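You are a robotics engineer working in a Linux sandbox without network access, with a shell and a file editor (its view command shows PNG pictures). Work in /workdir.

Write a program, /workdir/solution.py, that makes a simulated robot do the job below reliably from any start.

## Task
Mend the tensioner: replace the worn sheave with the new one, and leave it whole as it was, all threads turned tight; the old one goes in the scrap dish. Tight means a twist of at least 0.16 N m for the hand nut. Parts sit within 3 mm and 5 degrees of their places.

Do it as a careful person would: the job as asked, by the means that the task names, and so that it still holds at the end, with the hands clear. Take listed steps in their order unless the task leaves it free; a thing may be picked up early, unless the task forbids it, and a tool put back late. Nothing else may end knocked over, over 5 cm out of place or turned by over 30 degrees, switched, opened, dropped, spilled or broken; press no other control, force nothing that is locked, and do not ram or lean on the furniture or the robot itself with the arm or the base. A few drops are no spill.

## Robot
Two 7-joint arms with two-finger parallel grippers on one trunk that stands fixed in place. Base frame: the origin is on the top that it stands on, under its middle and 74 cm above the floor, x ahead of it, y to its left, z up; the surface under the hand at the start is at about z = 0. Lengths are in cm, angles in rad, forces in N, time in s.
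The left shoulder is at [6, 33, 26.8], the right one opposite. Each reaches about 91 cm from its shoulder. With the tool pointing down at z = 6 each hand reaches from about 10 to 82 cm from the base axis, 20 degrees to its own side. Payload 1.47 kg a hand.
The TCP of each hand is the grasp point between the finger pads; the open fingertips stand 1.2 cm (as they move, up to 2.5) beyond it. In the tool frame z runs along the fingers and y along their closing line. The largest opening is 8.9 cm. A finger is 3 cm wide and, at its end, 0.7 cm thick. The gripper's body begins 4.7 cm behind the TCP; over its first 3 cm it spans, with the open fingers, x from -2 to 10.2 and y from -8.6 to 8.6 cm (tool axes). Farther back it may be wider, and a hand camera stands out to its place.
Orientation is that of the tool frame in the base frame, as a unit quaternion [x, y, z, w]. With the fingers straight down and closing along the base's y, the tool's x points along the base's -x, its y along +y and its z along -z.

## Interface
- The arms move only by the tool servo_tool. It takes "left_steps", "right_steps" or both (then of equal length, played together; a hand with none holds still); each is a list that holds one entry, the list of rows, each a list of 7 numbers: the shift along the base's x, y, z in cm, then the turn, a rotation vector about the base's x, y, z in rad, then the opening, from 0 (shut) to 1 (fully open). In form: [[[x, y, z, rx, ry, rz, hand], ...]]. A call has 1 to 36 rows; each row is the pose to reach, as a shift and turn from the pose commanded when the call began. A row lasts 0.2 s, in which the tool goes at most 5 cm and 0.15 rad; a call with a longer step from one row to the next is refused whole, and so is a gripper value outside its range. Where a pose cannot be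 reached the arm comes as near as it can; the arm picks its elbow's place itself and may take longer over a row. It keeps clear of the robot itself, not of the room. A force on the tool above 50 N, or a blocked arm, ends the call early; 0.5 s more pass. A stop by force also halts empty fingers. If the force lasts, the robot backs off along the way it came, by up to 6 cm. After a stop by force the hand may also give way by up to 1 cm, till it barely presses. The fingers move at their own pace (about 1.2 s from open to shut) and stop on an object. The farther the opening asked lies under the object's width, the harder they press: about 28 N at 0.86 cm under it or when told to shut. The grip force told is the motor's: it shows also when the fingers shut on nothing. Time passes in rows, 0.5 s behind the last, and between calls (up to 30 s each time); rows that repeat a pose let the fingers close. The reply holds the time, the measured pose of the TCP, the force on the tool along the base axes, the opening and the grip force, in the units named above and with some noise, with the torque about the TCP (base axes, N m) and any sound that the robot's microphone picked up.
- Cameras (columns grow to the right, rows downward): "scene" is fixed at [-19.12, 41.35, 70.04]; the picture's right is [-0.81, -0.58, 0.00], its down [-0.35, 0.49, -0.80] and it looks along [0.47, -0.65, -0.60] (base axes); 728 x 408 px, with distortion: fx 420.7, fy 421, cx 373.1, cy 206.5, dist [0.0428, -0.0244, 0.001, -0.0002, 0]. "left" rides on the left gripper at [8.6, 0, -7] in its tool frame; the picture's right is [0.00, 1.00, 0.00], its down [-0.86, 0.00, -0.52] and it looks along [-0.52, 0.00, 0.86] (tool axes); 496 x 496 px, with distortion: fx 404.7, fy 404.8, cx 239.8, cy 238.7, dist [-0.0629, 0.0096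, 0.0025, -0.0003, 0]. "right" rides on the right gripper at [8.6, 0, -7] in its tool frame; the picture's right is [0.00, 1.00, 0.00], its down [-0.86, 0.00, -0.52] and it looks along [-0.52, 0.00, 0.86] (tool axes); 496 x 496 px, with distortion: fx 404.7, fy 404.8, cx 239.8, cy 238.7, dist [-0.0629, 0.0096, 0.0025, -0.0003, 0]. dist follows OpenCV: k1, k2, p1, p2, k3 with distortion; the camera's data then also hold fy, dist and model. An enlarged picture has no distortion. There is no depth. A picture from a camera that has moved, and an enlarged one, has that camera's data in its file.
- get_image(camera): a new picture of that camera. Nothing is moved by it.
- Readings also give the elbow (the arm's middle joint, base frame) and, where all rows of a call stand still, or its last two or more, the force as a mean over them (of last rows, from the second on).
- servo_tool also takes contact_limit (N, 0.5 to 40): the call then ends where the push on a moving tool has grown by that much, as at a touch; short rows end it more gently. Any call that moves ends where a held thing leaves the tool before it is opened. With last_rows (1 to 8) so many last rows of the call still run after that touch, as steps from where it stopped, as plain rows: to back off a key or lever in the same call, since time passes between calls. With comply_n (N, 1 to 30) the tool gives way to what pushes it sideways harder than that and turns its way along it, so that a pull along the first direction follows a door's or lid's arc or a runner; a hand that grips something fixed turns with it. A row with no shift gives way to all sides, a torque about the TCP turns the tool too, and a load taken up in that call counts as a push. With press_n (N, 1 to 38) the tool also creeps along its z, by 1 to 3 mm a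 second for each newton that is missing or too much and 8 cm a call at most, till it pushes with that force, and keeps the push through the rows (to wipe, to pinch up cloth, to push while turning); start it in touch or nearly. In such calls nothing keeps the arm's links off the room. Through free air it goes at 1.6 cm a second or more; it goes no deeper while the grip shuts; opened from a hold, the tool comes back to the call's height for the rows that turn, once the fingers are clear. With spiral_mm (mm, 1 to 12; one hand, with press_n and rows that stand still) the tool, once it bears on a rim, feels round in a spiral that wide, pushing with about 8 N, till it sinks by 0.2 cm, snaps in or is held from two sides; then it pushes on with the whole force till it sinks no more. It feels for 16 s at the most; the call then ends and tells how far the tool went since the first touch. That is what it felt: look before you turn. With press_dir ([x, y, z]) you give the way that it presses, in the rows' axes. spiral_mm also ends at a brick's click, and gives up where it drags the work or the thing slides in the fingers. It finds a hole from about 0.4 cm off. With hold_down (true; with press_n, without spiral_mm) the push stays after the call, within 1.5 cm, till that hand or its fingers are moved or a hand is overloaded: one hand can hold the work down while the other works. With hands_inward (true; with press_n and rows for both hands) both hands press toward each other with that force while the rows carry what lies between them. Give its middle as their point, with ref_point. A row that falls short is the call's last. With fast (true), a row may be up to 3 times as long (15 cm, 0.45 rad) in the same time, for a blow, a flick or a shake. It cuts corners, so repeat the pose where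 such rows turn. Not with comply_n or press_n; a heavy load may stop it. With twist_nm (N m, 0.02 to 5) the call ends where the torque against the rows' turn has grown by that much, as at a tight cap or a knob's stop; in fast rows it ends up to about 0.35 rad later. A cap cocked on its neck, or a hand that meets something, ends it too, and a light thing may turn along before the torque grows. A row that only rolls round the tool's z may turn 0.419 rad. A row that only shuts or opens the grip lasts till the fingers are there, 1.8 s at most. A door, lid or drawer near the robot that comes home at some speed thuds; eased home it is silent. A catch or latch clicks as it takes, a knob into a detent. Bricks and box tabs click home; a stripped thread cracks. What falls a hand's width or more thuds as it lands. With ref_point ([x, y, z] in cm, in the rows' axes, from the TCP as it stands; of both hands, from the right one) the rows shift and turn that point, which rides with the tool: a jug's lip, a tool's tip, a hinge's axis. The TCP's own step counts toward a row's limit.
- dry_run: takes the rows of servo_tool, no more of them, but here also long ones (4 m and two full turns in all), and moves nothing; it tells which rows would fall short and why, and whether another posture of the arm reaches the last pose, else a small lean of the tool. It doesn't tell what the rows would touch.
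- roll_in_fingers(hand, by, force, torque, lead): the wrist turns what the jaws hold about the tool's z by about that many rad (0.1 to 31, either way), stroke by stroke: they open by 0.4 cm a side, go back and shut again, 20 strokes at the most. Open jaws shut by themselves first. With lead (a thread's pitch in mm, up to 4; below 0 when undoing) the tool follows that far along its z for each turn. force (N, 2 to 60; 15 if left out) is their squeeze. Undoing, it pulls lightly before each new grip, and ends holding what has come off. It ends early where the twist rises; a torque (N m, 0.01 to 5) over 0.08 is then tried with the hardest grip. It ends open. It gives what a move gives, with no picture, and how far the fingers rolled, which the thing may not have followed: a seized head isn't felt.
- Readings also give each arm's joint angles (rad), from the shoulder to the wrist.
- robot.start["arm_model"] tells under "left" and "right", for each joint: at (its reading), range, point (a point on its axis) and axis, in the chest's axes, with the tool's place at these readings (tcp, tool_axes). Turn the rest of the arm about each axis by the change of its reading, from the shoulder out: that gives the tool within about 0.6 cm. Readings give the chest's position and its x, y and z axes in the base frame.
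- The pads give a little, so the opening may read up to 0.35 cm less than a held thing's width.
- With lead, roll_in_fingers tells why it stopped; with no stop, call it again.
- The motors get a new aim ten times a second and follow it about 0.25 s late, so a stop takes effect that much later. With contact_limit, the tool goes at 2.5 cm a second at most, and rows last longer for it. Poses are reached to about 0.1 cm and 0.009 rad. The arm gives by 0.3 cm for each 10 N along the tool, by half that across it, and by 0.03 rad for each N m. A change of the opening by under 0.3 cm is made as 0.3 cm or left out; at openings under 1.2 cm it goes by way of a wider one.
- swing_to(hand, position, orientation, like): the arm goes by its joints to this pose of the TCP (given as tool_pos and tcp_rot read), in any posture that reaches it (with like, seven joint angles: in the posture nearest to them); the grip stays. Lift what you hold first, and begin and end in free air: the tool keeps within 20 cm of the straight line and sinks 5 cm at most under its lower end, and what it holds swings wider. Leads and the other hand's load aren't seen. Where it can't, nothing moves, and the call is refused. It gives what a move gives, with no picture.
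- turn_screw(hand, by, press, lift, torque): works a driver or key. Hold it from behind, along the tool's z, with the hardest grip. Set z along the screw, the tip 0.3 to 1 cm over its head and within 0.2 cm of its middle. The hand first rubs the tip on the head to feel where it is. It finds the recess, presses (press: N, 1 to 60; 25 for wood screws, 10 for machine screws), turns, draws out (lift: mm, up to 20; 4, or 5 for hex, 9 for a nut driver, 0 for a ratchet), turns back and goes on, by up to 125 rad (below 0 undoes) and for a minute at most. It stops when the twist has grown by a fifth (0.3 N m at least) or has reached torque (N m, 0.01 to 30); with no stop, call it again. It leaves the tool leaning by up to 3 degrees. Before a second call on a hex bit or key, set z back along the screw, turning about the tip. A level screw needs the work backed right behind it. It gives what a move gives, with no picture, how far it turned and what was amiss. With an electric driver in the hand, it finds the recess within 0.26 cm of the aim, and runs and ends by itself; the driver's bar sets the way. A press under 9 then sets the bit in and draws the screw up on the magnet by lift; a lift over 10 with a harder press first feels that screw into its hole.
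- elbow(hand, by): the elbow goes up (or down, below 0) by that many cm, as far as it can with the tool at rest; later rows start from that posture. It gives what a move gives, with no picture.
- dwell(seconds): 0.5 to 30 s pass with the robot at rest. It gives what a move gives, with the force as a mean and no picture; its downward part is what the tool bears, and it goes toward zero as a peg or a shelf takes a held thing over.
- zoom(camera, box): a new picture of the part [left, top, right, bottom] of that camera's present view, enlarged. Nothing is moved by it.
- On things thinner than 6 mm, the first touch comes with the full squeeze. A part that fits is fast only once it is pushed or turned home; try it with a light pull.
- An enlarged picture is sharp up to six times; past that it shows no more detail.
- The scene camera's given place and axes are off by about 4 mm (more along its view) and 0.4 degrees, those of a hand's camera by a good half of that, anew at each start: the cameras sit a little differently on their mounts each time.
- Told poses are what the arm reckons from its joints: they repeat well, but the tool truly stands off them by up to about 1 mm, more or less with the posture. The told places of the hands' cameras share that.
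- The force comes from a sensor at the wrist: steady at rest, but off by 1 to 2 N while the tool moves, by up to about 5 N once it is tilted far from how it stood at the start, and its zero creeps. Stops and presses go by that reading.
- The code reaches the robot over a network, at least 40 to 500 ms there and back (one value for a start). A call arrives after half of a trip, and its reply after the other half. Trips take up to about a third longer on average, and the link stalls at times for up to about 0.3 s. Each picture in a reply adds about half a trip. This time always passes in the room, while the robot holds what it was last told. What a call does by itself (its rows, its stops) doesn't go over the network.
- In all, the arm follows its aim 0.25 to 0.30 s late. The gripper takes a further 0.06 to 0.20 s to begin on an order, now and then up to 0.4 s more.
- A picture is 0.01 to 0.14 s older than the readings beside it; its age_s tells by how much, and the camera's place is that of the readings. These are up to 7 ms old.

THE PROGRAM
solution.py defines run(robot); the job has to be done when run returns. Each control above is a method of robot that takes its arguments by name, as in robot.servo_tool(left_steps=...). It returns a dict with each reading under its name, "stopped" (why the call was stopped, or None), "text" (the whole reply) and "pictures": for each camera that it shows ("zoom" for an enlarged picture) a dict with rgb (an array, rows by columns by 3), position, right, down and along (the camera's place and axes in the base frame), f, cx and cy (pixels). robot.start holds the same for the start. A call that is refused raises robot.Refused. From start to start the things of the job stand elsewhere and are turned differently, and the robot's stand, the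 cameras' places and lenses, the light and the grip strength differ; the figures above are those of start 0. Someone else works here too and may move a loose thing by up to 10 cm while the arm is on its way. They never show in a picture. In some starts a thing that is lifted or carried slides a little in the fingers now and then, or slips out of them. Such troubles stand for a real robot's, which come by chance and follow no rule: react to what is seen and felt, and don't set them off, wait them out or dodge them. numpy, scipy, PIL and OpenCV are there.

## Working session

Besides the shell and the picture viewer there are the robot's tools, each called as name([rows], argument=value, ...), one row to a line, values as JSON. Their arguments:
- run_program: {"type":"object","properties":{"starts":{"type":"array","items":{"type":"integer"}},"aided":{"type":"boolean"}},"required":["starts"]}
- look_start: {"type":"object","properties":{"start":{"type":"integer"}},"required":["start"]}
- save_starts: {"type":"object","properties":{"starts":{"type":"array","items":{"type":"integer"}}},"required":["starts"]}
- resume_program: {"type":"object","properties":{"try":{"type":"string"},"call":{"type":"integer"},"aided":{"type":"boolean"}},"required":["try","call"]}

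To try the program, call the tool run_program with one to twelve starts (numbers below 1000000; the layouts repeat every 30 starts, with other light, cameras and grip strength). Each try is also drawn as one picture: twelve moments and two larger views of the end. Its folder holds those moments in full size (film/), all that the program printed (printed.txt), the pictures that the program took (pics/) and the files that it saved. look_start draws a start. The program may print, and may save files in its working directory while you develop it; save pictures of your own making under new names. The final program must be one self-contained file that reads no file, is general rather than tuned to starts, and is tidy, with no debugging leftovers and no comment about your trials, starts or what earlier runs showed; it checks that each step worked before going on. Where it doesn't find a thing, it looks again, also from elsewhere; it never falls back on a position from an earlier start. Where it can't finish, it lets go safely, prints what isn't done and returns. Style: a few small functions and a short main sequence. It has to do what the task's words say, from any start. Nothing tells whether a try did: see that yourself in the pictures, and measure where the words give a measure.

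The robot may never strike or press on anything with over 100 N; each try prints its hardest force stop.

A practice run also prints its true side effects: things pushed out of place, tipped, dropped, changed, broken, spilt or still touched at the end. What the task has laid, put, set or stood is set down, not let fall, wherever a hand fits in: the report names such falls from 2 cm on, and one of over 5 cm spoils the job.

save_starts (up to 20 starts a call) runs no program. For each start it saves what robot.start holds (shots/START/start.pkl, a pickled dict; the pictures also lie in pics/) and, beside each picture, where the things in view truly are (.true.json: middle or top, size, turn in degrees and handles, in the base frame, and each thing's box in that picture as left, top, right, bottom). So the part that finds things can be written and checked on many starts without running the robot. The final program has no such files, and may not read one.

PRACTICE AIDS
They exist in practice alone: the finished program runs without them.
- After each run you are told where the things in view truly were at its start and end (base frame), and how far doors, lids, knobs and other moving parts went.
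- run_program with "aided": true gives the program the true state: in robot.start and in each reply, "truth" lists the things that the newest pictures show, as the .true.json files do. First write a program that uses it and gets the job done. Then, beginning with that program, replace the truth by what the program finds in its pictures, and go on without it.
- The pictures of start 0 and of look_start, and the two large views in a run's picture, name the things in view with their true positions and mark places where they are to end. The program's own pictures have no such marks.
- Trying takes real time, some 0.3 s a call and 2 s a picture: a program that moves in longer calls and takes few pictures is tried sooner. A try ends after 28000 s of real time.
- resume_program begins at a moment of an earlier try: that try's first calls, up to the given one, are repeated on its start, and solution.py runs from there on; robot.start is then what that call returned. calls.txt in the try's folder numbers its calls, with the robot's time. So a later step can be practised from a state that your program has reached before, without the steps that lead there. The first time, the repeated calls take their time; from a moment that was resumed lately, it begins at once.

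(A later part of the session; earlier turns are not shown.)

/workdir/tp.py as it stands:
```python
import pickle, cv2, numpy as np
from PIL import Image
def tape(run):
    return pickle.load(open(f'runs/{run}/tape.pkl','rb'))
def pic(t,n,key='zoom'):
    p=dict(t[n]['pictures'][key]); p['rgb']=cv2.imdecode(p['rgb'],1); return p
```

```bash
cd /workdir; cat src/e_job.py; cat src/z_dev.py
```

```text
# ---------------------------------------------------------------- finding things

LOOKOUT = 42.5
STROKE = 2.3  # the wrist turns the nut this far to either side
TIPPING = 1.15  # the lean that takes a held cap past its balance
BACK_LEAN = -0.45  # puts the camera under the tool


def panorama(hand):
    """Pictures all round from where the hand is, taken by turning its wrist."""
    here, pictures = at_height(hand.point, LOOKOUT), []
    hand.opening = FULL_OPENING
    hand.go(here)
    for turn in np.copysign(1, hand.turn()) * np.linspace(2.7, -2.7, 8):
        hand.swing(here, turn)
        pictures.append(hand.picture(WHOLE))
    hand.swing(here, 0.0)
    if hand.table_colour is None:
        hand.table_colour = np.median([picture["rgb"][:200:4, ::4] for picture in pictures], (0, 1, 2))
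    views = [View(picture, hand.table_colour, hand.mount_error) for picture in pictures]
    fingers = ndimage.binary_dilation(np.max([view.rgb for view in views], (0, 3)) < 0.5, iterations=3)
    for view in views:
        view.shown = ~fingers
    return views


def survey(hands):
    views = [view for hand in hands for view in panorama(hand)]
    bench = Bench(views)
    for hand in hands:
        if bench.missing:
            hand.swing(at_height(hand.shoulder, LOOKOUT) + [42, 0, 0], 0.0)
            views += panorama(hand)
            bench = Bench(views)
    if bench.missing:
        raise Stuck("can't find the " + ", nor the ".join(bench.missing))
    return bench


def choose_home(hand, bench):
    """A place for the idle hand: up and out to its own side, as far as the table was seen to be free there."""
    places = at_height(hand.shoulder, LOOKOUT) + 29 * heading(hand.sign * np.linspace(0, 1.4, 8))
    return places[np.flatnonzero(np.r_[True, read(bench.room, places[1:]) > 7])[-1]]


def retire(hand, bench):
    if not hand.resting:
        hand.travel(bench, hand.home, 0.0, 0.0)
        hand.resting = True


def look_round(hand, bench, near):
    """Panoramas from over the free table: near this place first, then from elsewhere, then by the other hand."""
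    for looker in (hand, hand.other):
        in_range = (np.abs(span(PLACES - looker.shoulder) - 42) < 13) & (PLACES[:, 0] > 18)
        places = PLACES[in_range & (read(bench.room, PLACES) > 8)]
        for _ in range(2):
            if len(places):
                lookout = places[span(places - near).argmin()]
                places = places[span(places - lookout) > 20]
                retire(looker.other, bench)
                looker.travel(bench, at_height(lookout, LOOKOUT), 0.0, 0.0)
                yield panorama(looker)


def seek(hand, bench, part):
    for views in look_round(hand, bench, part.place):
        bench.find(views, part)
        if not part.lost:
            return
    raise Stuck(f"can't find the {part.kind.name}")


def seek_dish(hand, bench):
    for views in look_round(hand, bench, bench.dish):
        place = find_dish(views)
        LOG("dish", place)
        if place is not None:
            bench.dish = place
            return
    raise Stuck("can't find the scrap dish")


def calibrate(hand, bench):
    """Looks at the cap from all sides: what turns with the hand is its camera's error, the rest is the axle."""
    cap, over = at_height(bench.axle, STACK[-1][1]), at_height(bench.axle, HIGH)
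    hand.travel(bench, over, -2.0, 0.0)
    terms, found = [], []
    for turn in (-2.0, 0.0, 2.0, 1.0, -1.0):
        hand.swing(over, turn)
        view = hand.look()
        pose = view.measure(CAP, cap, 0.0, 2.0)
        if pose is not None:
            terms.append(np.hstack([np.eye(2), -hand.rotation.as_matrix()[:2, :2]]))
            found.append(pose[:2])
        if len(found) == 3:
            solved = np.linalg.lstsq(np.vstack(terms), np.concatenate(found), rcond=None)[0]
            LOG("calibrate", solved, np.vstack(terms) @ solved - np.concatenate(found))
            bench.axle = at_height(solved, 0.0)
            hand.mount_error = view.axes @ hand.rotation.apply([*solved[2:], 0])
            return
    raise Stuck("can't make out the cap")


# ---------------------------------------------------------------- choosing hands and places

def spots(bench, kind, hand, tilt):
    """The places on the bare table with room for such a part, with the hand's turn at each and a merit."""
    places = PLACES[(span(PLACES - hand.shoulder) < 72) & (span(PLACES) > 24)]
    places = places[bench.room_at(places) > max(kind.radius + 1.5, 4.0)]
    turns = np.clip(hand.usual_turn + np.linspace(-0.8, 0.8, 5), TURNS[0], TURNS[-1]) if tilt == kind.tilt else TURNS[::2]
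    turns = SIDEWAYS if tilt > 1 else turns
    turns, _, merit = hand.best_turns(bench, places + kind.grip * UP, tilt, turns)
    awkward = np.maximum(np.abs(span(places - hand.shoulder) - 49) - 12, 0)
    hemmed = np.maximum(16 - read(bench.to_tall, places), 0)
    return places, turns, merit - 0.12 * awkward - 0.08 * hemmed - 0.03 * span(places - bench.axle)


def free_spot(bench, kind, hand, tilt, for_other):
    """A good place and turn to lay the held part, with a low way to it, if need be within the other hand's reach."""
    places, turns, merit = spots(bench, kind, hand, tilt)
    if for_other:
        merit = merit + hand.other.best_turns(bench, places + kind.grip * UP, kind.tilt)[2] - 0.04 * np.abs(places[:, 1])

    def worth(spot):
        return merit[spot] - 0.05 * hand.clear_arc(bench, places[spot], turns[spot], tilt)[0][:, 2].mean()

    best = max(np.argsort(-merit)[:150:6], key=worth)
    LOG("spot", kind.name, places[best], turns[best], merit[best], merit.max())
    return places[best], turns[best]


def choose_worker(hands, bench):
    """The hand that works best at the axle, leaning away from the guard post, and has room to lay parts."""
    merits = []
    low, high = (np.tile(at_height(bench.axle, z), (31, 1)) for z in (6.0, HIGH))
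    for hand in hands:
        turns = wrap(bench.post + np.pi + np.linspace(-1.5, 1.5, 31) - hand.inward(bench.axle))
        leaning = np.minimum(hand.ease(bench, low, turns, LEAN), hand.ease(bench, high, turns, LEAN))
        merit = np.minimum(leaning, 2.0) - 0.4 * np.abs(turns)
        hand.usual_turn = turns[merit.argmax()]
        upright = hand.ease(bench, high, np.linspace(-STROKE, STROKE, 31), 0.0).min()
        room = np.sort(spots(bench, SHEAVE, hand, LEAN)[2])[-150:].mean()
        merits.append(merit.max() + 2 * min(upright, 2.0) + room)
        LOG("worker", hand.side, hand.usual_turn, leaning[merit.argmax()], merit.max(), upright, room, merits[-1])
    worker = hands[np.argmax(merits)]
    worker.other.usual_turn = 0.0
    return worker


def suits(hand, bench, kind, place):
    """Whether this hand, not the other, is to handle such a part at this place."""
    own, others = (each.best_turn(bench, kind, place)[1] for each in (hand, hand.other))
    LOG("suits", hand.side, place, own, others)
    return own > 1 or own > others - 1


# ---------------------------------------------------------------- taking and laying

def grasp(hand, part):
    """Comes down from just over a part and shuts on it."""
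    grip = part.place + part.kind.grip * UP
    hand.go(grip, step=0.25, contact_limit=4)
    LOG("grasp", hand.point - grip, hand.force, hand.reply["stopped"])
    if hand.point[2] < grip[2] + 0.3:
        hand.set_opening(part.kind.width - 1.2)
    LOG("shut", hand.width, hand.point - grip, hand.force)
    if not hand.holds(part.kind):
        let_go(hand, part)
        raise Retry(f"the fingers missed the {part.kind.name}")
    hand.grip, hand.sounds = hand.point[2] - part.place[2], ""


def let_go(hand, part):
    hand.load = None
    hand.set_opening(part.kind.width + 1.2)
    hand.rise(3.0, 1.0)


def turns_for(hand, part):
    """The turns at which the fingers fit a part."""
    if part.kind is not LINK:
        return TURNS
    turns = wrap(part.yaw + np.array([0, np.pi]) - hand.inward(part.place))
    return turns[np.abs(turns) < 2.6]


def take_up(hand, bench, part):
    """Picks a part up from the table, once a close look has found it right under the hand and the right way up."""
    kind = part.kind
    for _ in range(6):
        hand.opening = kind.width + 1.6
        turn = hand.best_turn(bench, kind, part.place, turns_for(hand, part))[0]
        hand.travel(bench, part.place + (kind.grip + 3.2) * UP, turn, kind.tilt)
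        view = hand.look()
        place, way = lie_of_cap(view, part.place) if kind is CAP else (part.place, UP)
        if way[2] < 1:
            tip_over(hand, bench, part, place, way)
            continue
        pose = view.measure(kind, part.place, hand.azimuth + np.pi, 2.0)
        if pose is None:
            break
        error = span(pose[:3] - part.place) + (kind is LINK) * 10 * abs(wrap(pose[3] - hand.azimuth - np.pi))
        part.place, part.yaw = pose[:3], pose[3]
        if error < 0.6:
            return pick(hand, bench, part)
    part.lost = True
    raise Retry(f"the {kind.name} isn't where it was")


def pick(hand, bench, part):
    part.lost = True
    grasp(hand, part)
    hand.load, part.lost = part, False
    bench.loose.remove(part)


def tip_over(hand, bench, cap, place, way):
    """Gives a fallen cap a quarter turn: the tool takes it upright and sets it down leaning far over."""
    turn = hand.turn()
    if way[2] == 0:
        turn = wrap(bearing(-way) - hand.inward(place))
        if abs(turn) > 2.5 or hand.ease(bench, place[None], turn, 0.0)[0] < 0:
            turn = wrap(turn + np.pi)
    LOG("tip over", place, way, turn)
    cap.place = place - 0.7 * heading(hand.inward(place) + turn)
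    hand.travel(bench, cap.place + 3.2 * UP, turn, 0.0)
    pick(hand, bench, cap)
    park(hand, bench, cap, TIPPING)


def approach(hand, bench, part):
    """The turn and tilt that best get at a strayed part, other than those that have been tried."""
    turns = turns_for(hand, part)
    fresh = np.abs(np.sin(turns[:, None] - part.tried)).min(1, initial=1) > 0.4
    turns = turns[fresh] if fresh.any() else turns
    choices = []
    for tilt in (BACK_LEAN, 0.0, LEAN, 0.9):
        turn, _, merit = hand.best_turns(bench, part.place[None] + part.kind.grip * UP, tilt, turns)
        choices.append((merit[0] - 0.7 * (tilt != part.kind.tilt), turn[0], tilt))
    LOG("approach", np.array(choices).ravel())
    return max(choices)[1:]


def feel_for(hand, bench, part, tilt):
    """Goes down round a part till the fingers touch what it lies on, and moves it to the free table."""
    hand.go(at_height(hand.point, part.place[2] - 2), step=0.2, contact_limit=3)
    LOG("felt", hand.point, hand.force)
    part.place = hand.point + (0.15 - part.kind.grip) * UP
    pick(hand, bench, part)
    if hand.rise(2.0, 0.3, contact_limit=12):
        part.lost = True
        leave(hand, bench, part, part.place[2])
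        raise Retry(f"the {part.kind.name} is caught")
    park(hand, bench, part, tilt)


def rim_grip(hand, bench, sheave):
    """The point, turn and tilt at which to take a sheave by its rim, off its middle; leaning back if there is room."""
    tilts = np.repeat([BACK_LEAN, 0.0, -BACK_LEAN], len(TURNS))
    azimuths = hand.inward(sheave.place) + np.tile(TURNS, 3)
    points = sheave.place + np.copysign(2.9, tilts)[:, None] * heading(azimuths)
    turns = azimuths - hand.inward(points)
    ease = hand.ease(bench, points, turns, tilts, spread=2.2)
    best = np.argmax(np.minimum(ease, 3) - 0.6 * np.abs(turns) + 4 * ((tilts < 0) & (ease > 0.7)))
    LOG("rim grip", points[best], turns[best], tilts[best], ease[best])
    return points[best], turns[best], tilts[best]


def turn_over(hand, bench, sheave):
    """Stands an upturned sheave on its rim, past its balance, so that it falls hub up; or first moves it to more room."""
    point, turn, tilt = rim_grip(hand, bench, sheave)
    hand.opening, held = FULL_OPENING, Part(UPTURNED, sheave.place)
    hand.travel(bench, point + 3 * UP, turn, tilt, contact_limit=6)
    hand.go(point - 0.95 * UP, step=0.2, contact_limit=4)  # wide open, the fingers are shorter
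    LOG("rim", hand.point, hand.force)
    hand.set_opening(UPTURNED.width - 1.2)
    LOG("rim shut", hand.width, hand.force)
    if not hand.holds(UPTURNED):
        return let_go(hand, held)
    hand.load, hand.grip = held, UPTURNED.grip if tilt < 0 else hand.point[2]
    park(hand, bench, held, UPTURNED.tilt if tilt < 0 else tilt)
    sheave.place, sheave.tried = bench.loose.pop().place, []


def lie_of(hand, part):
    """How a strayed part under the hand lies: its kind, and its pose, or None if it can't be made out."""
    view, readings = hand.look(WHOLE if part.kind.radius > 4 else NEAR), []
    for kind in (SHEAVE, UPTURNED) if part.kind is SHEAVE else (part.kind,):
        for lift in (0.0, 1.0):
            pose = view.measure(kind, part.place + lift * UP, hand.azimuth + np.pi, 2.0)
            if pose is not None:
                readings.append((view.match - 0.1 * (kind is UPTURNED), kind, pose + np.r_[view.excess, 0]))
    return max(readings, key=lambda reading: reading[0])[1:] if readings else (part.kind, None)


def rescue(hand, bench, part):
    """Picks up a strayed part: as usual if it lies flat and free, or else by way of a better place."""
    turn, tilt = approach(hand, bench, part)
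    plain = tilt == part.kind.tilt and part.place[2] == 0 and not part.tried
    part.tried.append(turn)
    hand.opening, part.lost = part.kind.width + 1.4, True
    hand.travel(bench, part.place + (part.kind.radius + 5) * UP, turn, tilt, contact_limit=6)
    hand.go(part.place + (part.kind.grip + 3.2) * UP, step=0.4, contact_limit=3)
    kind, pose = lie_of(hand, part)
    if kind is UPTURNED:
        part.place = at_height(pose, 0.0)
        turn_over(hand, bench, part)
        raise Retry("the sheave lay hub down")
    if not (plain and (kind is CAP or pose is not None and abs(pose[2]) < 0.5)):
        if pose is not None:
            hand.go(at_height(pose, hand.point[2]), attitude(pose[3] + np.pi, tilt) if kind is LINK else None, 0.5, contact_limit=6)
        feel_for(hand, bench, part, tilt)
    take_up(hand, bench, part)


def lower(hand, bench, place, turn, tilt):
    """Lowers the held part till it touches. Gives whether that was at this place's height."""
    hand.travel(bench, place + (hand.grip + LOW) * UP, turn, tilt)
    touched = hand.go(place + (hand.grip - 0.7) * UP, step=0.15, contact_limit=3)
    LOG("laid", hand.foot - place, hand.force, hand.width, touched)
    if not touched:
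        raise Retry("there is nothing to lay it on")
    return hand.foot[2] < place[2] + 0.9


def leave(hand, bench, part, z):
    part.place, part.yaw, part.strayed = at_height(hand.point, z), hand.azimuth + np.pi, False
    bench.loose.append(part)
    let_go(hand, part)


def park(hand, bench, part, tilt=None, for_other=False):
    """Sets the held part down on the table; at a second place if something is in the way at the first."""
    tilt = hand.tilt if tilt is None else tilt
    for _ in range(2):
        place, turn = free_spot(bench, part.kind, hand, tilt, for_other)
        bench.shunned.append(place)
        part.lost = not lower(hand, bench, place, turn, tilt)
        if not part.lost:
            bench.shunned.pop()
            break
    leave(hand, bench, part, 0.0)


def hand_over(hand, bench, part):
    park(hand, bench, part, for_other=True)


def scrap(hand, bench, part):
    """Sets the held sheave in the dish, by way of the table and the other hand if that is out of reach."""
    floor = at_height(bench.dish, DISH_FLOOR)
    if not suits(hand, bench, SHEAVE, floor):
        hand_over(hand, bench, part)
        return carry(hand.other, bench, part, scrap)
    if lower(hand, bench, floor, hand.best_turn(bench, SHEAVE, floor)[0], LEAN):
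        leave(hand, bench, part, DISH_FLOOR)
        hand.rise(12.0, 3.0)
        view = hand.look(WHOLE)
        red, shown = np.nansum(view.round_about(np.float32(np.dstack([tinted(RED)(view), view.shown])), part.place + UP, 5.5), 0)
        LOG("in dish", red, shown)
        if red > 0.6 * shown:
            return
    else:
        park(hand, bench, part)
    seek_dish(hand, bench)
    raise Retry("the scrap dish isn't where it was")


def put_aside(hand, bench, part):
    (scrap if part.worn else park)(hand, bench, part)


# ---------------------------------------------------------------- work at the axle

def spin(hand, turns, **options):
    """Turns the gripped nut in long strokes of the wrist; turns above 0 undo it. Ends with the fingers open."""
    left, end = abs(turns) * 2 * np.pi, np.copysign(STROKE, turns)
    while True:
        stroke = min(abs(end - hand.turn()), left)
        stopped = hand.roll(np.copysign(stroke, turns), PITCH, **options)
        LOG("stroke", stroke, hand.foot, hand.force, hand.reading("wrist_torque"), hand.reading("joint angles")[6])
        hand.set_opening(NUT.width + 0.8)
        left -= stroke
        if stopped or left < 1:
            return hand.roll(hand.usual_turn - hand.turn())
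        hand.roll(-end - hand.turn())
        hand.set_opening(NUT.width - 0.9)


def unscrew(hand, nut):
    spin(hand, THREAD / PITCH + 0.5)
    for _ in range(5):
        hand.go(nut.seat + (THREAD + NUT.grip - 0.15) * UP, attitude(hand.azimuth, 0.0), 0.2)
        hand.roll_in_fingers(-4 * np.pi)
        LOG("unscrew", hand.point, hand.width)
        if hand.holds(NUT):
            return
    raise Stuck("the nut doesn't come off")


def tighten(hand, nut):
    hand.load = None
    spin(hand, 0.8 - THREAD / PITCH, twist_nm=0.12)
    for _ in range(4):
        hand.go(nut.seat + (NUT.grip + 0.3) * UP, attitude(hand.azimuth, 0.0), 0.2)
        stopped = hand.roll_in_fingers(4 * np.pi, torque=TORQUE)
        LOG("screw", hand.point, hand.width)
        if stopped:
            break
    let_go(hand, nut)
    pose = hand.look().measure(NUT, nut.seat, 0.0, 1.0)
    if "torque" not in str(stopped) or pose is None or span(pose[:3] - nut.seat) > 0.3:
        raise Retry("the nut isn't down and tight")


def press_home(hand, cap):
    """Pushes the cap with the shut finger tips till it snaps on."""
    let_go(hand, cap)
    hand.set_opening(0.0)
    hand.go(cap.seat + (CAP.height - 0.3) * UP, step=0.15, contact_limit=4)
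    for _ in range(12):
        if "snap" in hand.sounds or hand.force[2] > 38:
            break
        hand.rise(-0.3, 0.1)
        LOG("press", hand.point, hand.force)
    hand.rise(4.0, 0.5)
    if "snap" not in hand.sounds:
        raise Retry("the cap didn't snap on")


def axle_turn(hand, bench, part):
    return wrap(bench.post + np.pi - hand.inward(part.seat)) if part.kind is LINK else hand.usual_turn


def look_on_axle(hand, bench, part):
    """A view of the topmost part and its pose. One that has fallen may be caught at the stud's foot."""
    kind, places, options = part.kind, [part.seat] * 3, {}
    if part.lost:
        places[0], options = at_height(part.seat, max(part.seat[2], STUD_FOOT)), {"contact_limit": 6}
    for place, aside in zip(places, (0.0, 0.25, -0.25)):
        hand.travel(bench, place + (kind.grip + 2.5) * UP, axle_turn(hand, bench, part) + aside, kind.tilt, **options)
        view = hand.look()
        pose = view.measure(kind, place, bench.post, 0.45)
        if pose is not None and (place is part.seat or abs(view.excess[2]) < 0.6):
            return view, pose
    part.lost = True
    raise Retry(f"the {kind.name} isn't on the axle")


def inspect(hand, bench, part):
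    """Measures the topmost part from just above, and sees whether it is the worn sheave."""
    kind, (view, pose) = part.kind, look_on_axle(hand, bench, part)
    if kind is LINK:
        bench.post = pose[3]
        part.seat = at_height(bench.axle, part.seat[2]) + POST_GAP / 2 * heading(bench.post)
        hand.go(at_height(part.seat, hand.point[2]), attitude(bench.post + np.pi, 0.0))
    if kind is SHEAVE:
        bench.hubs.append(pose[:3])
        hand.mount_error = hand.mount_error - view.axes @ view.excess
        redness = np.nanpercentile(view.round_about(view.rgb, pose[:3] + 0.9 * UP, 4.05)[:, 0], 70)
        LOG("colour", redness)
        bench.sound_red = max(bench.sound_red, redness)
        part.worn = part.worn or not part.lost and redness < 0.78 * bench.sound_red
    part.place, part.lost = pose[:3] if kind.tilt else part.seat, False


def take_off(hand, bench, part):
    """Lifts the topmost part off the axle."""
    kind = part.kind
    hand.opening, bench.top = kind.width + 1.2, part.seat[2] + kind.height
    inspect(hand, bench, part)
    grasp(hand, part)
    if kind is NUT:
        unscrew(hand, part)
    hand.load = part
    if kind is CAP:
        hand.rise(1.8, 0.1)
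    if hand.rise(STUD_TOP + 0.8 - hand.foot[2], 0.3, contact_limit=15):
        let_go(hand, part)
        raise Retry(f"the {kind.name} catches on the axle")
    LOG("lifted", hand.foot, hand.force, hand.width)
    part.mounted, bench.top = False, part.seat[2]


def pose_in_hand(hand, part):
    """The held part's pose. If it seems to have slid it is to be taken afresh, but not twice running."""
    view, gripped = hand.look(), np.r_[hand.foot, hand.azimuth + np.pi]
    pose = view.measure(part.kind, gripped[:3], gripped[3], 0.0)
    as_gripped = pose is not None and abs(view.excess[2]) < 0.45
    part.doubted = not as_gripped and not part.doubted
    if part.doubted:
        raise Retry(f"the {part.kind.name} has slid in the fingers")
    return pose if as_gripped else gripped


def slide_down(hand, part, z):
    """Lowers the held part along the axle to this height, feeling for the way where it catches."""
    for _ in range(3):
        hand.go(at_height(hand.point, z + hand.grip - 0.7), step=0.2, contact_limit=6)
        LOG("lower", hand.foot, hand.force, hand.reply["stopped"])
        if hand.foot[2] < z + 0.4:
            return
        hand.rows([np.zeros(6)] * 3, press_n=5, spiral_mm=3, press_dir=[0, 0, -1])
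        LOG("spiral", hand.foot, hand.force)
    raise Retry(f"the {part.kind.name} doesn't go down the axle")


def put_on(hand, bench, part):
    """Brings the held part to its seat and makes it fast."""
    kind = part.kind
    if kind.tilt:
        part.seat = at_height(np.median(bench.hubs, 0), part.seat[2])
    hand.travel(bench, at_height(part.seat, STUD_TOP + 1.2 + hand.grip), axle_turn(hand, bench, part), kind.tilt)
    pose = pose_in_hand(hand, part)
    righting = Rotation.from_rotvec((kind is LINK) * (bench.post - pose[3]) * UP)
    hand.go(at_height(part.seat, STUD_TOP + 0.3) + righting.apply(hand.point - pose[:3]), righting * hand.rotation, 0.25)
    slide_down(hand, part, part.seat[2] + THREAD * (kind is NUT))
    part.mounted, bench.top = True, part.seat[2] + kind.height
    {NUT: tighten, CAP: press_home}.get(kind, let_go)(hand, part)


# ---------------------------------------------------------------- the job

def withdraw(hand, bench):
    """Goes up gently: a little, or clear of the stud where the hand is at the axle."""
    at_axle = span(hand.point - bench.axle) < 4
    hand.rise(max(at_axle * (STUD_TOP + 1.2 - hand.foot[2]), 1.0), 0.5, contact_limit=15)


def recover(hand, bench, part):
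    """After trouble: notes where a part that got away is to be looked for, and frees the hand."""
    slipped = hand.load is part and hand.empty
    if slipped or part.lost and part.mounted:
        part.mounted, part.lost, part.tried = slipped and span(hand.point - part.seat) < 5, True, []
        if not part.mounted:
            part.place, bench.top = at_height(hand.point, 0.0), part.seat[2]
            bench.loose.append(part)
        let_go(hand, part)
    withdraw(hand, bench)


def carry(hand, bench, part, deliver):
    """Gets a part and delivers it, starting afresh whenever that goes wrong."""
    for attempt in range(10):
        try:
            if attempt:
                recover(hand, bench, part)
            if hand.load:
                park(hand, bench, part)
            if part.lost and not part.mounted:
                seek(hand, bench, part)
            if not part.mounted and not suits(hand, bench, part.kind, part.place):
                carry(hand.other, bench, part, hand_over)
            retire(hand.other, bench)
            (take_off if part.mounted else rescue if part.strayed else take_up)(hand, bench, part)
            return deliver(hand, bench, part)
        except Retry as trouble:
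            print(f"Trying again: {trouble}.")
            LOG("RETRY", str(trouble), hand.point)
    raise Stuck(f"the {part.kind.name} can't be brought to its place")


def strip(hand, bench):
    """Takes parts off till the worn sheave is in the dish. Gives them in the order in which they came off."""
    parts = []
    for kind, z in reversed(STACK):
        seat = at_height(bench.axle, z) + (kind is LINK) * POST_GAP / 2 * heading(bench.post)
        parts.append(Part(kind, seat, seat, mounted=True))
        carry(hand, bench, parts[-1], put_aside)
        if parts[-1].worn:
            return parts
    raise Stuck("no sheave looks worn")


def mend(hands, bench):
    spare = Part(SHEAVE, bench.spare)
    bench.loose.append(spare)
    for hand in hands:
        hand.home = choose_home(hand, bench)
    hand = choose_worker(hands, bench)
    retire(hand.other, bench)
    calibrate(hand, bench)
    *kept, worn = strip(hand, bench)
    spare.seat = worn.seat
    for part in [spare, *reversed(kept)]:
        carry(hand, bench, part, put_on)
    retire(hand, bench)


def give_up(hands, bench):
    """Sets down what is held and takes the hands clear, as far as that can be done."""
    for hand in hands:
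        try:
            if hand.load:
                withdraw(hand, bench)
                park(hand, bench, hand.load)
            retire(hand, bench)
        except Retry as trouble:
            print(f"The {hand.side} hand isn't clear: {trouble}.")


def run(robot):
    hands, bench = [Hand(robot, "left"), Hand(robot, "right")], None
    hands[0].other, hands[1].other = hands[::-1]
    try:
        bench = survey(hands)
        mend(hands, bench)
        print("The tensioner is mended and the worn sheave is in the scrap dish.")
    except (Stuck, Retry, robot.Refused) as trouble:
        print(f"Not done, the tensioner isn't mended: {trouble}.")
        if bench:
            give_up(hands, bench)


# ======== development only
import pickle, os, time, traceback, json
from PIL import Image
np.set_printoptions(precision=2, suppress=True, linewidth=220)
_DEV = {'n': 0, 'ims': [], 'f': None, 'clock': 0, 't0': time.time()}
def LOG(*a, view=None, item=None):
    a = [round(float(x), 2) if isinstance(x, (float, np.floating)) else (x[:70] if isinstance(x, str) else x) for x in a]
    print(f"[{_DEV['n']} {_DEV['clock']:.0f}s {time.time()-_DEV['t0']:.0f}r]", *a, file=_DEV['f'], flush=True)
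    if view is not None:
        im = (view.rgb * 110).clip(0, 255).astype(np.uint8); size = 260
        q = view.project(view.trace(*item)[0]); c = (q.min(0) + q.max(0)) / 2; h = max(np.ptp(q, axis=0).max() * .7, 20)
        k = size / (2 * h); M = np.array([[k, 0, size / 2 - k * c[0]], [0, k, size / 2 - k * c[1]]])
        im = cv2.warpAffine(im, M, (size, size), flags=cv2.INTER_CUBIC)
        for x in q:
            x = M @ np.r_[x, 1]
            if np.abs(x).max() < 1e4: cv2.circle(im, (int(x[0] * 16), int(x[1] * 16)), 14, (0, 255, 0), -1, cv2.LINE_AA, 4)
        cv2.putText(im, f"{_DEV['n']} {a[1]} {a[3]}", (3, 14), 0, .45, (255, 255, 255), 1)
        _DEV['ims'].append(im)
class _Tape:
    """records replies; replays those of an earlier try up to a call"""
    def __init__(s, robot, tape=None):
        s.robot, s.Refused, s.old, s.tape = robot, robot.Refused, tape or [], []
        s.start = s.old[0] if s.old else robot.start
        s.tape.append(s.pack(s.start))
    def pack(s, r):
        r = dict(r); r['pictures'] = {k: {**p, 'rgb': p['rgb'] if p['rgb'].ndim == 1 else cv2.imencode('.png', p['rgb'])[1].ravel()} for k, p in r.get('pictures', {}).items()}
        return r
    def __getattr__(s, name):
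        def call(**k):
            _DEV['n'] += 1
            if _DEV['n'] < len(s.old):
                r = dict(s.old[_DEV['n']]); assert r['_name'] == name, (name, r['_name'], _DEV['n'])
                r['pictures'] = {a: {**p, 'rgb': cv2.imdecode(p['rgb'], 1)} for a, p in r['pictures'].items()}
            else:
                r = getattr(s.robot, name)(**k); r['_name'] = name; r['_args'] = k
            s.tape.append(s.pack(r)); _DEV['clock'] = r.get('clock', _DEV['clock'])
            odd = [l for l in r['text'].split('\n') if not l.startswith(('left_', 'right_', 'chest', 'clock')) and 'allow a turn' not in l and 'as much as was asked' not in l]
            if odd and name != 'zoom': print(f"[{_DEV['n']}]   >>", ' | '.join(odd)[:260], file=_DEV['f'], flush=True)
            return r
        return call
_run = run
def run(robot):
    _DEV['f'] = open('log.txt', 'w')
    old = None
    if REPLAY: old = pickle.load(open(f'/workdir/{REPLAY[0]}/tape.pkl', 'rb'))[:REPLAY[1] + 1]
    t = _Tape(robot, old)
    try: _run(t)
    except Exception: traceback.print_exc(file=_DEV['f']); print('CRASH', traceback.format_exc()[-300:])
    _DEV['f'].flush()
    pickle.dump(t.tape, open('tape.pkl', 'wb'))
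    ims = _DEV['ims']
    if ims:
        while len(ims) % 7: ims.append(ims[0] * 0)
        Image.fromarray(np.vstack([np.hstack(ims[i:i + 7]) for i in range(0, len(ims), 7)])).save('fits.png')
```

```bash
cd /workdir; cat x10.py; ls runs/036_start23; grep -n -i "force\b\|stopped" runs/036_start23/log.txt | head -30; cat runs/036_start23/printed.txt | head -40
```

```text
# ---- fault injection: opens the fingers near the axle
_INJ = {'d': None, 'bench': None}
_rows = Hand.rows
def _truth(hand, name):
    out = {}
    for cam, box in (('scene', [0, 0, 728, 408]), (hand.side, WHOLE)):
        t = hand.robot.zoom(camera=cam, box=box).get('truth') or []
        for x in (t['things'] if isinstance(t, dict) else t):
            if name in x['name'] and 'centre' in x: out[x['name'] + str(x['centre'])] = x
    for t in out.values():
        if span(np.array(t['centre']) - _INJ['bench'].axle) > 0.6 or t['centre'][2] > 10:
            print('   TRUTH', t['name'], t['centre'], 'tilt', t['tilt'], 'yaw', t['yaw'], 'dist', round(float(span(np.array(t['centre']) - _INJ['bench'].axle)), 1), file=_DEV['f'], flush=True)
def rows(self, rows, **options):
    if self.load and _INJ['d'] and not options and len(rows) > 2:
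        d = span(self.point + np.vstack([np.zeros(3), np.array(rows)[:, :3]]) - _INJ['bench'].axle) - _INJ['d']
        cross = np.flatnonzero(d[1:] * d[:-1] <= 0)
        if len(cross):
            k = cross[0]; D = _INJ['d']; _INJ['d'] = None
            steps = [[*map(float, row), (self.opening if i < k - 1 else self.load.kind.width + 0.6) / FULL_OPENING] for i, row in enumerate(rows[:k + 4])]
            self.reply = self.robot.servo_tool(**{f"{self.side}_steps": [steps]})
            LOG('INJECT', self.load.kind.name, 'at', D, 'inward' if d[0] > 0 else 'outward', 'z', self.foot[2], 'top', _INJ['bench'].top)
            self.robot.dwell(seconds=3)
            _truth(self, self.load.kind.name)
            return _rows(self, [np.zeros(6)])
    return _rows(self, rows, **options)
Hand.rows = rows
def _run(robot):
    rng = np.random.default_rng(int(abs(sum(robot.start['left_tool_pos'])) * 1000))
    hands = [Hand(robot, "left"), Hand(robot, "right")]
    hands[0].other, hands[1].other = hands[::-1]
    bench = _INJ['bench'] = survey(hands)
    spare = Part(SHEAVE, bench.spare)
    bench.loose.append(spare)
    for hand in hands:
        hand.home = choose_home(hand, bench)
    hand = choose_worker(hands, bench)
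    retire(hand.other, bench)
    calibrate(hand, bench)
    PLAN = [0, 7] if hand.side == 'left' and bench.axle[0] < 45 else [0, 0, 0, 5, 1, 5]
    for (kind, z), n in zip(reversed(STACK), PLAN):
        seat = at_height(bench.axle, z) + (kind is LINK) * POST_GAP / 2 * heading(bench.post)
        part = Part(kind, seat, seat, mounted=True)
        try:
            for i in range(max(n, 1)):
                if _DEV['clock'] > 1250: return
                _INJ['d'] = rng.uniform(1.5, 12) if n else None
                carry(hand, bench, part, put_on if i % 2 else put_aside)
                LOG('DONE', kind.name)
        except Stuck as e:
            LOG('STUCK', str(e))
            for h in hands: h.load = None
            _truth(hand, kind.name)
            if part.mounted: return
calls.txt
film
film.png
fits.png
log.txt
pics
printed.txt
solution.py
tape.pkl
17:[106 138s 304r] laid [ 0.06 -0.01  0.01] [-0.2  0.2  0.4] 1.6 stopped in row 25 (right hand): the force on the tool changed by as mu
32:[150]   >> fingers rolled: -5.411 | strokes: 2 | stopped: it has come off its thread and is still held
37:[166 268s 645r] laid [ 0.   -0.   -0.21] [-0.1  0.1  0.4] 3.38 stopped in row 25 (right hand): the force on the tool changed by as mu
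46:[186 306s 755r] laid [0.   0.07 0.4 ] [-0.4  0.1  0.7] 2.81 stopped in row 22 (right hand): the force on the tool changed by as mu
75:[266 437s 1190r] laid [-0.06  0.03  1.38] [ 0.6 -1.1  0.7] 3.34 stopped in row 15 (right hand): the force on the tool changed by as mu
78:[270 445s 1214r] laid [-0.03 -0.04  1.35] [-0.4  0.   0. ] 3.34 stopped in row 15 (right hand): the force on the tool changed by as mu
84:[279 462s 1255r] laid [-0.01 -0.05 -0.01] [-0.1  0.2  1. ] 3.34 stopped in row 24 (right hand): the force on the tool changed by as mu
114:[370 602s 1550r] laid [ 0.02  0.01 -0.2 ] [-0.6  1.  -0.2] 3.38 stopped in row 26 (right hand): the force on the tool changed by as mu
121:[393 650s 1631r] lower [ 22.99 -10.07  10.32] [ 1.4 -2.   1.2] stopped in row 30 (right hand): the force on the tool changed by as mu
148:[468 765s 1896r] laid [0.05 0.05 1.17] [ 0.7  0.3 -0.3] 3.34 stopped in row 18 (right hand): the force on the tool changed by as mu
151:[474 785s 1965r] laid [0.01 0.05 0.72] [ 0.6  0.8 -0.4] 3.34 stopped in row 20 (right hand): the force on the tool changed by as mu
158:[490 822s 2058r] laid [ 0.02 -0.01  0.04] [ 1.6 -1.2  1. ] 3.38 stopped in row 24 (right hand): the force on the tool changed by as mu
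188:[578 951s 2349r] lower [22.96 -9.99 10.27] [ 1.5 -1.4  1.5] stopped in row 31 (right hand): the force on the tool changed by as mu
216:[653 1066s 2609r] laid [-0.03 -0.03  0.9 ] [ 0.3  0.6 -0.8] 3.34 stopped in row 19 (right hand): the force on the tool changed by as mu
219:[655]   >> stops so far: 1, the hardest at 68 N | stopped in row 9 (right hand): the force on the tool passed its limit at 68 N (the readings are from after the stop); the commanded pose is now the measured one
220:[655 1074s 2626r] RETRY the right arm was stopped on its way [ 63.88 -12.86  31.68]
231:[663 1097s 2679r] laid [ 0.03 -0.01  0.7 ] [0.9 0.6 0.1] 3.34 stopped in row 20 (right hand): the force on the tool changed by as mu
251:[676 1122s 2724r] laid [ 0.01 -0.05  0.36] [-0.1  0.9  0.4] 3.31 stopped in row 22 (right hand): the force on the tool changed by as mu
574:[969 1544s 3475r] laid [-0.01 -0.02  0.97] [0.4 0.5 0.4] 2.09 stopped in row 19 (right hand): the force on the tool changed by as mu
581:[973 1552s 3492r] laid [ 0.02 -0.04  0.99] [0.8 0.3 0.5] 2.09 stopped in row 18 (right hand): the force on the tool changed by as mu
619:[1005 1603s 3606r] laid [ 0.03 -0.06 -0.01] [ 1.4 -1.1  1.4] 2.17 stopped in row 25 (right hand): the force on the tool changed by as mu
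Trying again: the sheave slipped out of the fingers.
Trying again: the sheave slipped out of the fingers.
Trying again: the sheave isn't on the axle.
Trying again: the sheave slipped out of the fingers.
Trying again: the sheave slipped out of the fingers.
Trying again: the sheave isn't on the axle.
Trying again: the sheave slipped out of the fingers.
Trying again: the right arm was stopped on its way.
Trying again: the spacer slipped out of the fingers.
Trying again: the fingers missed the spacer.
Trying again: the fingers missed the spacer.
Trying again: the fingers missed the spacer.
Trying again: the fingers missed the spacer.
```

```bash
cd /workdir; awk -F'[][ ]' '$2>=620 && $2<=680' runs/036_start23/log.txt | cut -c1-260
```

```text
[637 1028s 2530r] find sheave 0.0 [ 29.  -18.5   0. ] 0.74
[637 1028s 2530r] suits right [ 29.  -18.5   0. ] -0.45 -2.97
[637 1028s 2530r] approach [-1.32 -2.   -0.45 -1.31 -1.8   0.   -2.41  1.2   0.62 -2.88  1.    0.9 ]
[637 1028s 2530r] travel right [ 29.  -18.5   9.5] -1.8 0.0 [42 40 37 34 31 29 26 25 23 22 22 22 22] [ 0.46 -0.52 -0.12  1.87 -0.07  1.79  0.09]
[644 1043s 2558r] measure sheave [ 29.18 -18.86   0.96   0.  ] 0.49 off [ 0.18 -0.36  0.96]
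[644 1043s 2558r] measure sheave [ 29.18 -18.89   1.02   0.  ] 0.47 off [ 0.18 -0.39  0.02]
[644 1043s 2558r] measure sheave [ 29.1  -18.64   0.71   0.  ] 0.42 off [ 0.1  -0.14  0.71]
[644 1043s 2558r] measure sheave [ 29.19 -19.01   0.98   0.  ] 0.41 off [ 0.19 -0.51 -0.02]
[645 1046s 2567r] felt [ 28.98 -18.46   2.08] [0.6 0.3 1.1]
[646 1047s 2569r] grasp [-0.02 -0.01 -0.01] [0.6 0.6 0. ] None
[647 1049s 2572r] shut 3.34 [-0.02 -0.01  0.02] [0.4 0.4 0.7]
[648 1051s 2577r] spot sheave [39. 24.  0.] -2.2 0.77 0.77
[648 1051s 2577r] travel right [39.   24.    4.37] -2.2 0.0 [10 16 16 19 21 25 30 31 31 31 31 31 31 31 22 22 19] [ 0.17 -0.39  0.47  2.93  0.32  0.59  1.57]
[653 1066s 2609r] laid [-0.03 -0.03  0.9 ] [ 0.3  0.6 -0.8] 3.34 stopped in row 19 (right hand): the force on the tool changed by as mu
[653 1066s 2609r] spot sheave [ 57. -60.   0.] -2.2 0.5 0.5
[653 1066s 2609r] travel right [ 57.   -60.     4.37] -2.2 0.0 [ 4 21 22 22 27 27 28 28 28 28 30 30 30 30 31 31 31 31 31 31 31 31 31 31 31 31 31 31 31 31 30 21  6  4  4] [ 0.77  0.9   0.41  1.3  -0.38  1.01  2.4 ]
[655]   >> stops so far: 1, the hardest at 68 N | stopped in row 9 (right hand): the force on the tool passed its limit at 68 N (the readings are from after the stop); the commanded pose is now the measured one
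[655 1074s 2626r] RETRY the right arm was stopped on its way [ 63.88 -12.86  31.68]
[656]   >> stops so far: 1, the hardest at 68 N
[656 1075s 2629r] spot sheave [  4.5 -63.    0. ] -2.2 -1.91 -1.47
[656 1075s 2629r] travel right [  4.5  -63.     4.37] -2.2 0.0 [31 31 31 31 31 31 31 31 31 31 31 31 21  4  4  4  4  4  4  4  4  4  4  4  4  6  6  7 21 24 25 25 25 25 25 25 25 25 25 21  7  7  6  6  4] [ 0.23  0.55  0.24  0.95 -0.16  1.63  2.24]
[657]   >> stops so far: 1, the hardest at 68 N
[658]   >> stops so far: 1, the hardest at 68 N
[659]   >> stops so far: 1, the hardest at 68 N
[660]   >> stops so far: 1, the hardest at 68 N
[661]   >> stops so far: 1, the hardest at 68 N
[662]   >> stops so far: 1, the hardest at 68 N
[663]   >> stops so far: 1, the hardest at 68 N
[663 1097s 2679r] laid [ 0.03 -0.01  0.7 ] [0.9 0.6 0.1] 3.34 stopped in row 20 (right hand): the force on the tool changed by as mu
[664]   >> stops so far: 1, the hardest at 68 N
[665]   >> stops so far: 1, the hardest at 68 N
[665 1099s 2683r] suits right [  4.53 -63.01   0.  ] 1.44 -140.1
[665 1099s 2683r] travel right [  4.53 -63.01   4.25] -1.4 0.62 [29 29 29 29 29 29 29 29 29 29 29 29 29] [-1.41 -0.28 -0.23  2.83 -0.12  0.58  2.29]
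[666]   >> stops so far: 1, the hardest at 68 N
[667]   >> stops so far: 1, the hardest at 68 N
[668]   >> stops so far: 1, the hardest at 68 N
[669]   >> stops so far: 1, the hardest at 68 N
[670 1108s 2699r] measure sheave [  4.23 -62.81  -0.01   0.  ] 0.92 off [-0.29  0.2  -0.01]
[671]   >> stops so far: 1, the hardest at 68 N
[671 1112s 2703r] grasp [-0.01 -0.04 -0.01] [0.2 0.3 0.6] None
[672]   >> stops so far: 1, the hardest at 68 N
[672 1113s 2706r] shut 3.34 [ 0.05 -0.09 -0.01] [0.2 0.6 1.1]
[672 1113s 2706r] spot sheave [  9.  -55.5   0. ] -2.06 -1.28 -1.28
[672 1113s 2706r] travel right [  9.   -55.5    4.34] -2.06 0.62 [4 4 4 4 4] [-1.31 -0.01  0.02  2.75 -0.95  0.78  2.55]
[673]   >> stops so far: 1, the hardest at 68 N
[674]   >> stops so far: 1, the hardest at 68 N
[675]   >> stops so far: 1, the hardest at 68 N
[676]   >> stops so far: 1, the hardest at 68 N
[676 1122s 2724r] laid [ 0.01 -0.05  0.36] [-0.1  0.9  0.4] 3.31 stopped in row 22 (right hand): the force on the tool changed by as mu
[677]   >> stops so far: 1, the hardest at 68 N
[678]   >> stops so far: 1, the hardest at 68 N
[678 1124s 2728r] DONE sheave
[678 1124s 2728r] travel right [22.96 -9.92 12.05] -2.06 0.62 [26 26 26 26 26 26 24 24 18 18 18 18 18 18 18 18 18 20 22 22 23 23 24 24 26 28 28 29 29 29 29 29 29 29 29 29 29 29 29 28 26 18 18 18 18 18 18 18 18 18 18 18] [-1.17 -0.14  0.1   2.72 -0.43  1.08  2.
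[679]   >> stops so far: 1, the hardest at 68 N
[680]   >> stops so far: 1, the hardest at 68 N
```

```bash
cd /workdir; python3 - <<'E'
from tp import *
t=tape('036_start23')
for n in (653,654,655,656):
    print(n, t[n]['_name']); print(t[n]['text']); 
    a=t[n]['_args']
    import numpy as np
    np.set_printoptions(precision=2,suppress=True,linewidth=200)
    if 'right_steps' in a: print(np.array(a['right_steps'][0])[:14])
E
ls shots/23 2>/dev/null; cat shots/23/pics/*scene*.true.json 2>/dev/null | head -c 3000
```

```text
653 servo_tool
clock: 1065.9
left_tool_pos: [32.71, 44.3, 44.96]
left_tcp_rot: [0.98, 0.2, 0.001, 0.0]
left_contact_force: [0.1, 0.1, -0.4]
left_wrist_torque: [-0.03, 0.03, 0.03]
left_gripper_width: 8.89
left_grip_force: 0.0
left_joint angles: [0.14, -0.581, -0.318, 1.883, -0.178, 1.81, 0.232]
left_elbow: [-5.61, 36.3, 54.02]
right_tool_pos: [38.97, 23.97, 4.49]
right_tcp_rot: [0.838, -0.546, 0.0, 0.0]
right_contact_force: [0.3, 0.6, -0.8]
right_wrist_torque: [-0.11, 0.04, -0.01]
right_gripper_width: 3.34
right_grip_force: 28.3
right_joint angles: [0.768, 0.904, 0.414, 1.302, -0.382, 1.014, 2.4]
right_elbow: [23.22, -13.39, 41.2]
right joints allow a turn about the tool's z of: [1.047, -5.76]
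chest position: [-0.02, -0.0, 26.79]
chest axes: [[1.0, 0.0, 0.0], [0.0, 1.0, 0.0], [0.0, 0.0, 1.0]]
stopped in row 19 (right hand): the force on the tool changed by as much as was asked; the commanded pose now lies on the row's line, as far along as the tool got
[[ 0.    0.   -0.15  0.    0.    0.    0.25]
 [ 0.    0.   -0.3   0.    0.    0.    0.25]
 [ 0.    0.   -0.44  0.    0.    0.    0.25]
 [ 0.01  0.   -0.59  0.    0.    0.    0.25]
 [ 0.01  0.   -0.74  0.    0.    0.    0.25]
 [ 0.01  0.   -0.89  0.    0.    0.    0.25]
 [ 0.01  0.   -1.04  0.    0.    0.    0.25]
 [ 0.01  0.   -1.19  0.    0.    0.    0.25]
 [ 0.01  0.   -1.33  0.    0.    0.    0.25]
 [ 0.01  0.   -1.48  0.    0.    0.    0.25]
 [ 0.02  0.   -1.63  0.    0.    0.    0.25]
 [ 0.02  0.   -1.78  0.    0.    0.    0.25]
 [ 0.02  0.   -1.93  0.    0.    0.    0.25]
 [ 0.02  0.   -2.07  0.    0.    0.    0.25]]
654 servo_tool
clock: 1071.3
left_tool_pos: [32.72, 44.28, 44.96]
left_tcp_rot: [0.98, 0.2, 0.001, 0.0]
left_contact_force: [0.0, -0.1, -0.3]
left_wrist_torque: [0.0, 0.01, 0.04]
left_gripper_width: 8.89
left_grip_force: 0.1
left_joint angles: [0.14, -0.581, -0.316, 1.883, -0.178, 1.81, 0.232]
left_elbow: [-5.61, 36.3, 54.02]
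right_tool_pos: [59.88, 0.03, 32.48]
right_tcp_rot: [-0.679, 0.734, 0.001, -0.002]
right_contact_force: [0.6, 0.7, -0.7]
right_wrist_torque: [-0.12, 0.07, 0.0]
right_gripper_width: 3.34
right_grip_force: 28.2
right_joint angles: [0.398, 0.684, 0.323, 0.815, -0.201, 1.67, 2.279]
right_elbow: [26.0, -22.8, 46.41]
right joints allow a turn about the tool's z of: [0.873, -5.585]
chest position: [-0.02, -0.0, 26.79]
chest axes: [[1.0, 0.0, 0.0], [0.0, 1.0, 0.0], [0.0, 0.0, 1.0]]
[[  0.     0.     2.4    0.     0.    -0.     0.25]
 [  0.4   -0.29   5.15   0.     0.    -0.01   0.25]
 [  0.8   -0.58   7.9    0.     0.    -0.02   0.25]
 [  1.2   -0.87  10.65   0.     0.    -0.02   0.25]
 [  1.6   -1.16  13.4    0.     0.    -0.03   0.25]
 [  2.    -1.45  16.15   0.     0.    -0.04   0.25]
 [  2.41  -1.75  18.9    0.     0.    -0.05   0.25]
 [  3.56  -2.67  19.65   0.     0.    -0.07   0.25]
 [  4.72  -3.59  20.4    0.     0.    -0.09   0.25]
 [  6.94  -5.53  20.4    0.     0.    -0.14   0.25]
 [  8.    -6.55  22.65   0.     0.    -0.16   0.25]
 [  9.07  -7.57  24.9    0.     0.    -0.18   0.25]
 [ 11.09  -9.69  24.9    0.     0.    -0.23   0.25]
 [ 12.05 -10.79  25.65   0.     0.    -0.25   0.25]]
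655 servo_tool
clock: 1073.5
left_tool_pos: [32.67, 44.32, 44.97]
left_tcp_rot: [0.98, 0.201, 0.001, 0.0]
left_contact_force: [-0.3, 0.3, -0.1]
left_wrist_torque: [-0.04, -0.01, 0.02]
left_gripper_width: 8.89
left_grip_force: 0.0
left_joint angles: [0.14, -0.579, -0.316, 1.883, -0.178, 1.81, 0.232]
left_elbow: [-5.61, 36.3, 54.02]
right_tool_pos: [63.71, -12.76, 34.19]
right_tcp_rot: [-0.612, 0.79, -0.036, 0.014]
right_contact_force: [-11.2, -10.3, -1.0]
right_wrist_torque: [0.43, -0.48, -0.79]
right_gripper_width: 3.34
right_grip_force: 28.6
right_joint angles: [0.209, 0.49, 0.239, 1.079, -0.175, 1.541, 2.243]
right_elbow: [23.57, -28.01, 50.29]
right joints allow a turn about the tool's z of: [0.873, -5.585]
chest position: [-0.04, 0.02, 26.79]
chest axes: [[1.0, 0.0005, 0.0002], [-0.0005, 1.0, 0.0], [-0.0002, 0.0, 1.0]]
stops so far: 1, the hardest at 68 N
stopped in row 9 (right hand): the force on the tool passed its limit at 68 N (the readings are from after the stop); the commanded pose is now the measured one
[[  1.22  -2.57  -0.09   0.    -0.    -0.05   0.25]
 [  2.32  -5.19  -0.09   0.    -0.    -0.09   0.25]
 [  2.81  -6.52   0.66   0.    -0.    -0.11   0.25]
 [  3.3   -7.84   1.41   0.    -0.    -0.14   0.25]
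 [  4.15 -10.53   1.41   0.    -0.    -0.18   0.25]
 [  4.88 -13.25   1.41   0.    -0.    -0.23   0.25]
 [  5.49 -15.98   1.41   0.    -0.    -0.27   0.25]
 [  5.96 -18.73   1.41   0.    -0.    -0.32   0.25]
 [  6.31 -21.49   1.41   0.    -0.    -0.36   0.25]
 [  6.53 -24.25   1.41   0.    -0.    -0.41   0.25]
 [  6.63 -27.     1.41   0.    -0.    -0.45   0.25]
 [  6.6  -29.75   1.41   0.    -0.    -0.5    0.25]
 [  6.45 -32.48   1.41   0.    -0.    -0.54   0.25]]
656 servo_tool
clock: 1074.8
left_tool_pos: [32.74, 44.25, 44.98]
left_tcp_rot: [0.98, 0.2, 0.001, 0.0]
left_contact_force: [-0.1, 0.1, -0.3]
left_wrist_torque: [-0.02, 0.0, 0.03]
left_gripper_width: 8.89
left_grip_force: 0.1
left_joint angles: [0.14, -0.579, -0.316, 1.883, -0.178, 1.81, 0.234]
left_elbow: [-5.51, 36.3, 54.01]
right_tool_pos: [63.54, -11.66, 35.1]
right_tcp_rot: [-0.618, 0.786, -0.021, 0.007]
right_contact_force: [0.7, 0.5, -0.9]
right_wrist_torque: [-0.08, 0.08, -0.01]
right_gripper_width: 3.34
right_grip_force: 27.5
right_joint angles: [0.232, 0.548, 0.243, 0.955, -0.162, 1.627, 2.236]
right_elbow: [24.78, -27.3, 49.21]
right joints allow a turn about the tool's z of: [0.873, -5.585]
chest position: [-0.02, -0.0, 26.79]
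chest axes: [[1.0, 0.0, 0.0], [0.0, 1.0, 0.0], [0.0, 0.0, 1.0]]
stops so far: 1, the hardest at 68 N
[[0.   0.   0.33 0.   0.   0.   0.25]
 [0.   0.   0.67 0.   0.   0.   0.25]
 [0.   0.   1.   0.   0.   0.   0.25]]
pics
start.pkl
{"time_s": 0.0, "things": [{"name": "line sheave", "centre": [23.0, -10.0, 3.1], "size": [9.0, 9.0, 1.8], "yaw": -90.0, "tilt": 0, "foot_top_z": [2.2, 4.0], "box": [310, 302, 358, 327]}, {"name": "new sheave", "centre": [28.7, 7.9, 0.9], "size": [9.0, 9.0, 1.8], "yaw": 13.0, "tilt": 0, "foot_top_z": [0.0, 1.8], "box": [221, 333, 265, 379]}, {"name": "line sheave", "centre": [23.0, -10.0, 8.5], "size": [9.0, 9.0, 1.8], "yaw": -90.0, "tilt": 0, "foot_top_z": [7.6, 9.4], "box": [308, 280, 357, 305]}, {"name": "line sheave", "centre": [23.0, -10.0, 11.2], "size": [9.0, 9.0, 1.8], "yaw": -90.0, "tilt": 1, "foot_top_z": [10.3, 12.1], "box": [307, 258, 357, 294]}, {"name": "guard link", "centre": [25.8, -10.0, 12.4], "size": [2.8, 8.8, 0.8], "yaw": -90.0, "tilt": 3, "foot_top_z": [11.8, 13.0], "box": [299, 247, 343, 276]}, {"name": "hand nut", "centre": [23.0, -10.0, 13.7], "size": [3.4, 3.4, 1.4], "yaw": -90.0, "tilt": 0, "foot_top_z": [13.0, 14.4], "box": [321, 254, 341, 270]}, {"name": "thread cap", "centre": [23.0, -10.0, 15.3], "size": [1.6, 1.6, 1.6], "yaw": -90.0, "tilt": 0, "foot_top_z": [14.5, 16.1], "box": [326, 249, 336, 262]}, {"name": "worn sheave", "centre": [23.0, -10.0, 5.8], "size": [9.0, 9.0, 1.8], "yaw": -90.0, "tilt": 0, "foot_top_z": [4.9, 6.7], "box": [309, 291, 358, 316]}, {"name": "scrap dish inside", "top": [24.0, -45.0, 0.4], "size": [13.4, 13.4], "yaw": -90.0}, {"name": "leaflet", "centre": [52.9, -10.9, 13.3], "size": [42.0, 19.3, 26.5], "yaw": -89.0, "tilt": 0, "foot_top_z": [0.0, 26.5], "box": [109, 109, 342, 308]}, {"name":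 "scrap dish", "centre": [24.0, -45.0, 1.5], "size": [14.0, 14.0, 3.0], "yaw": -90.0, "tilt": 0, "foot_top_z": [0.0, 3.0], "box": [399, 205, 450, 255]}]}
```

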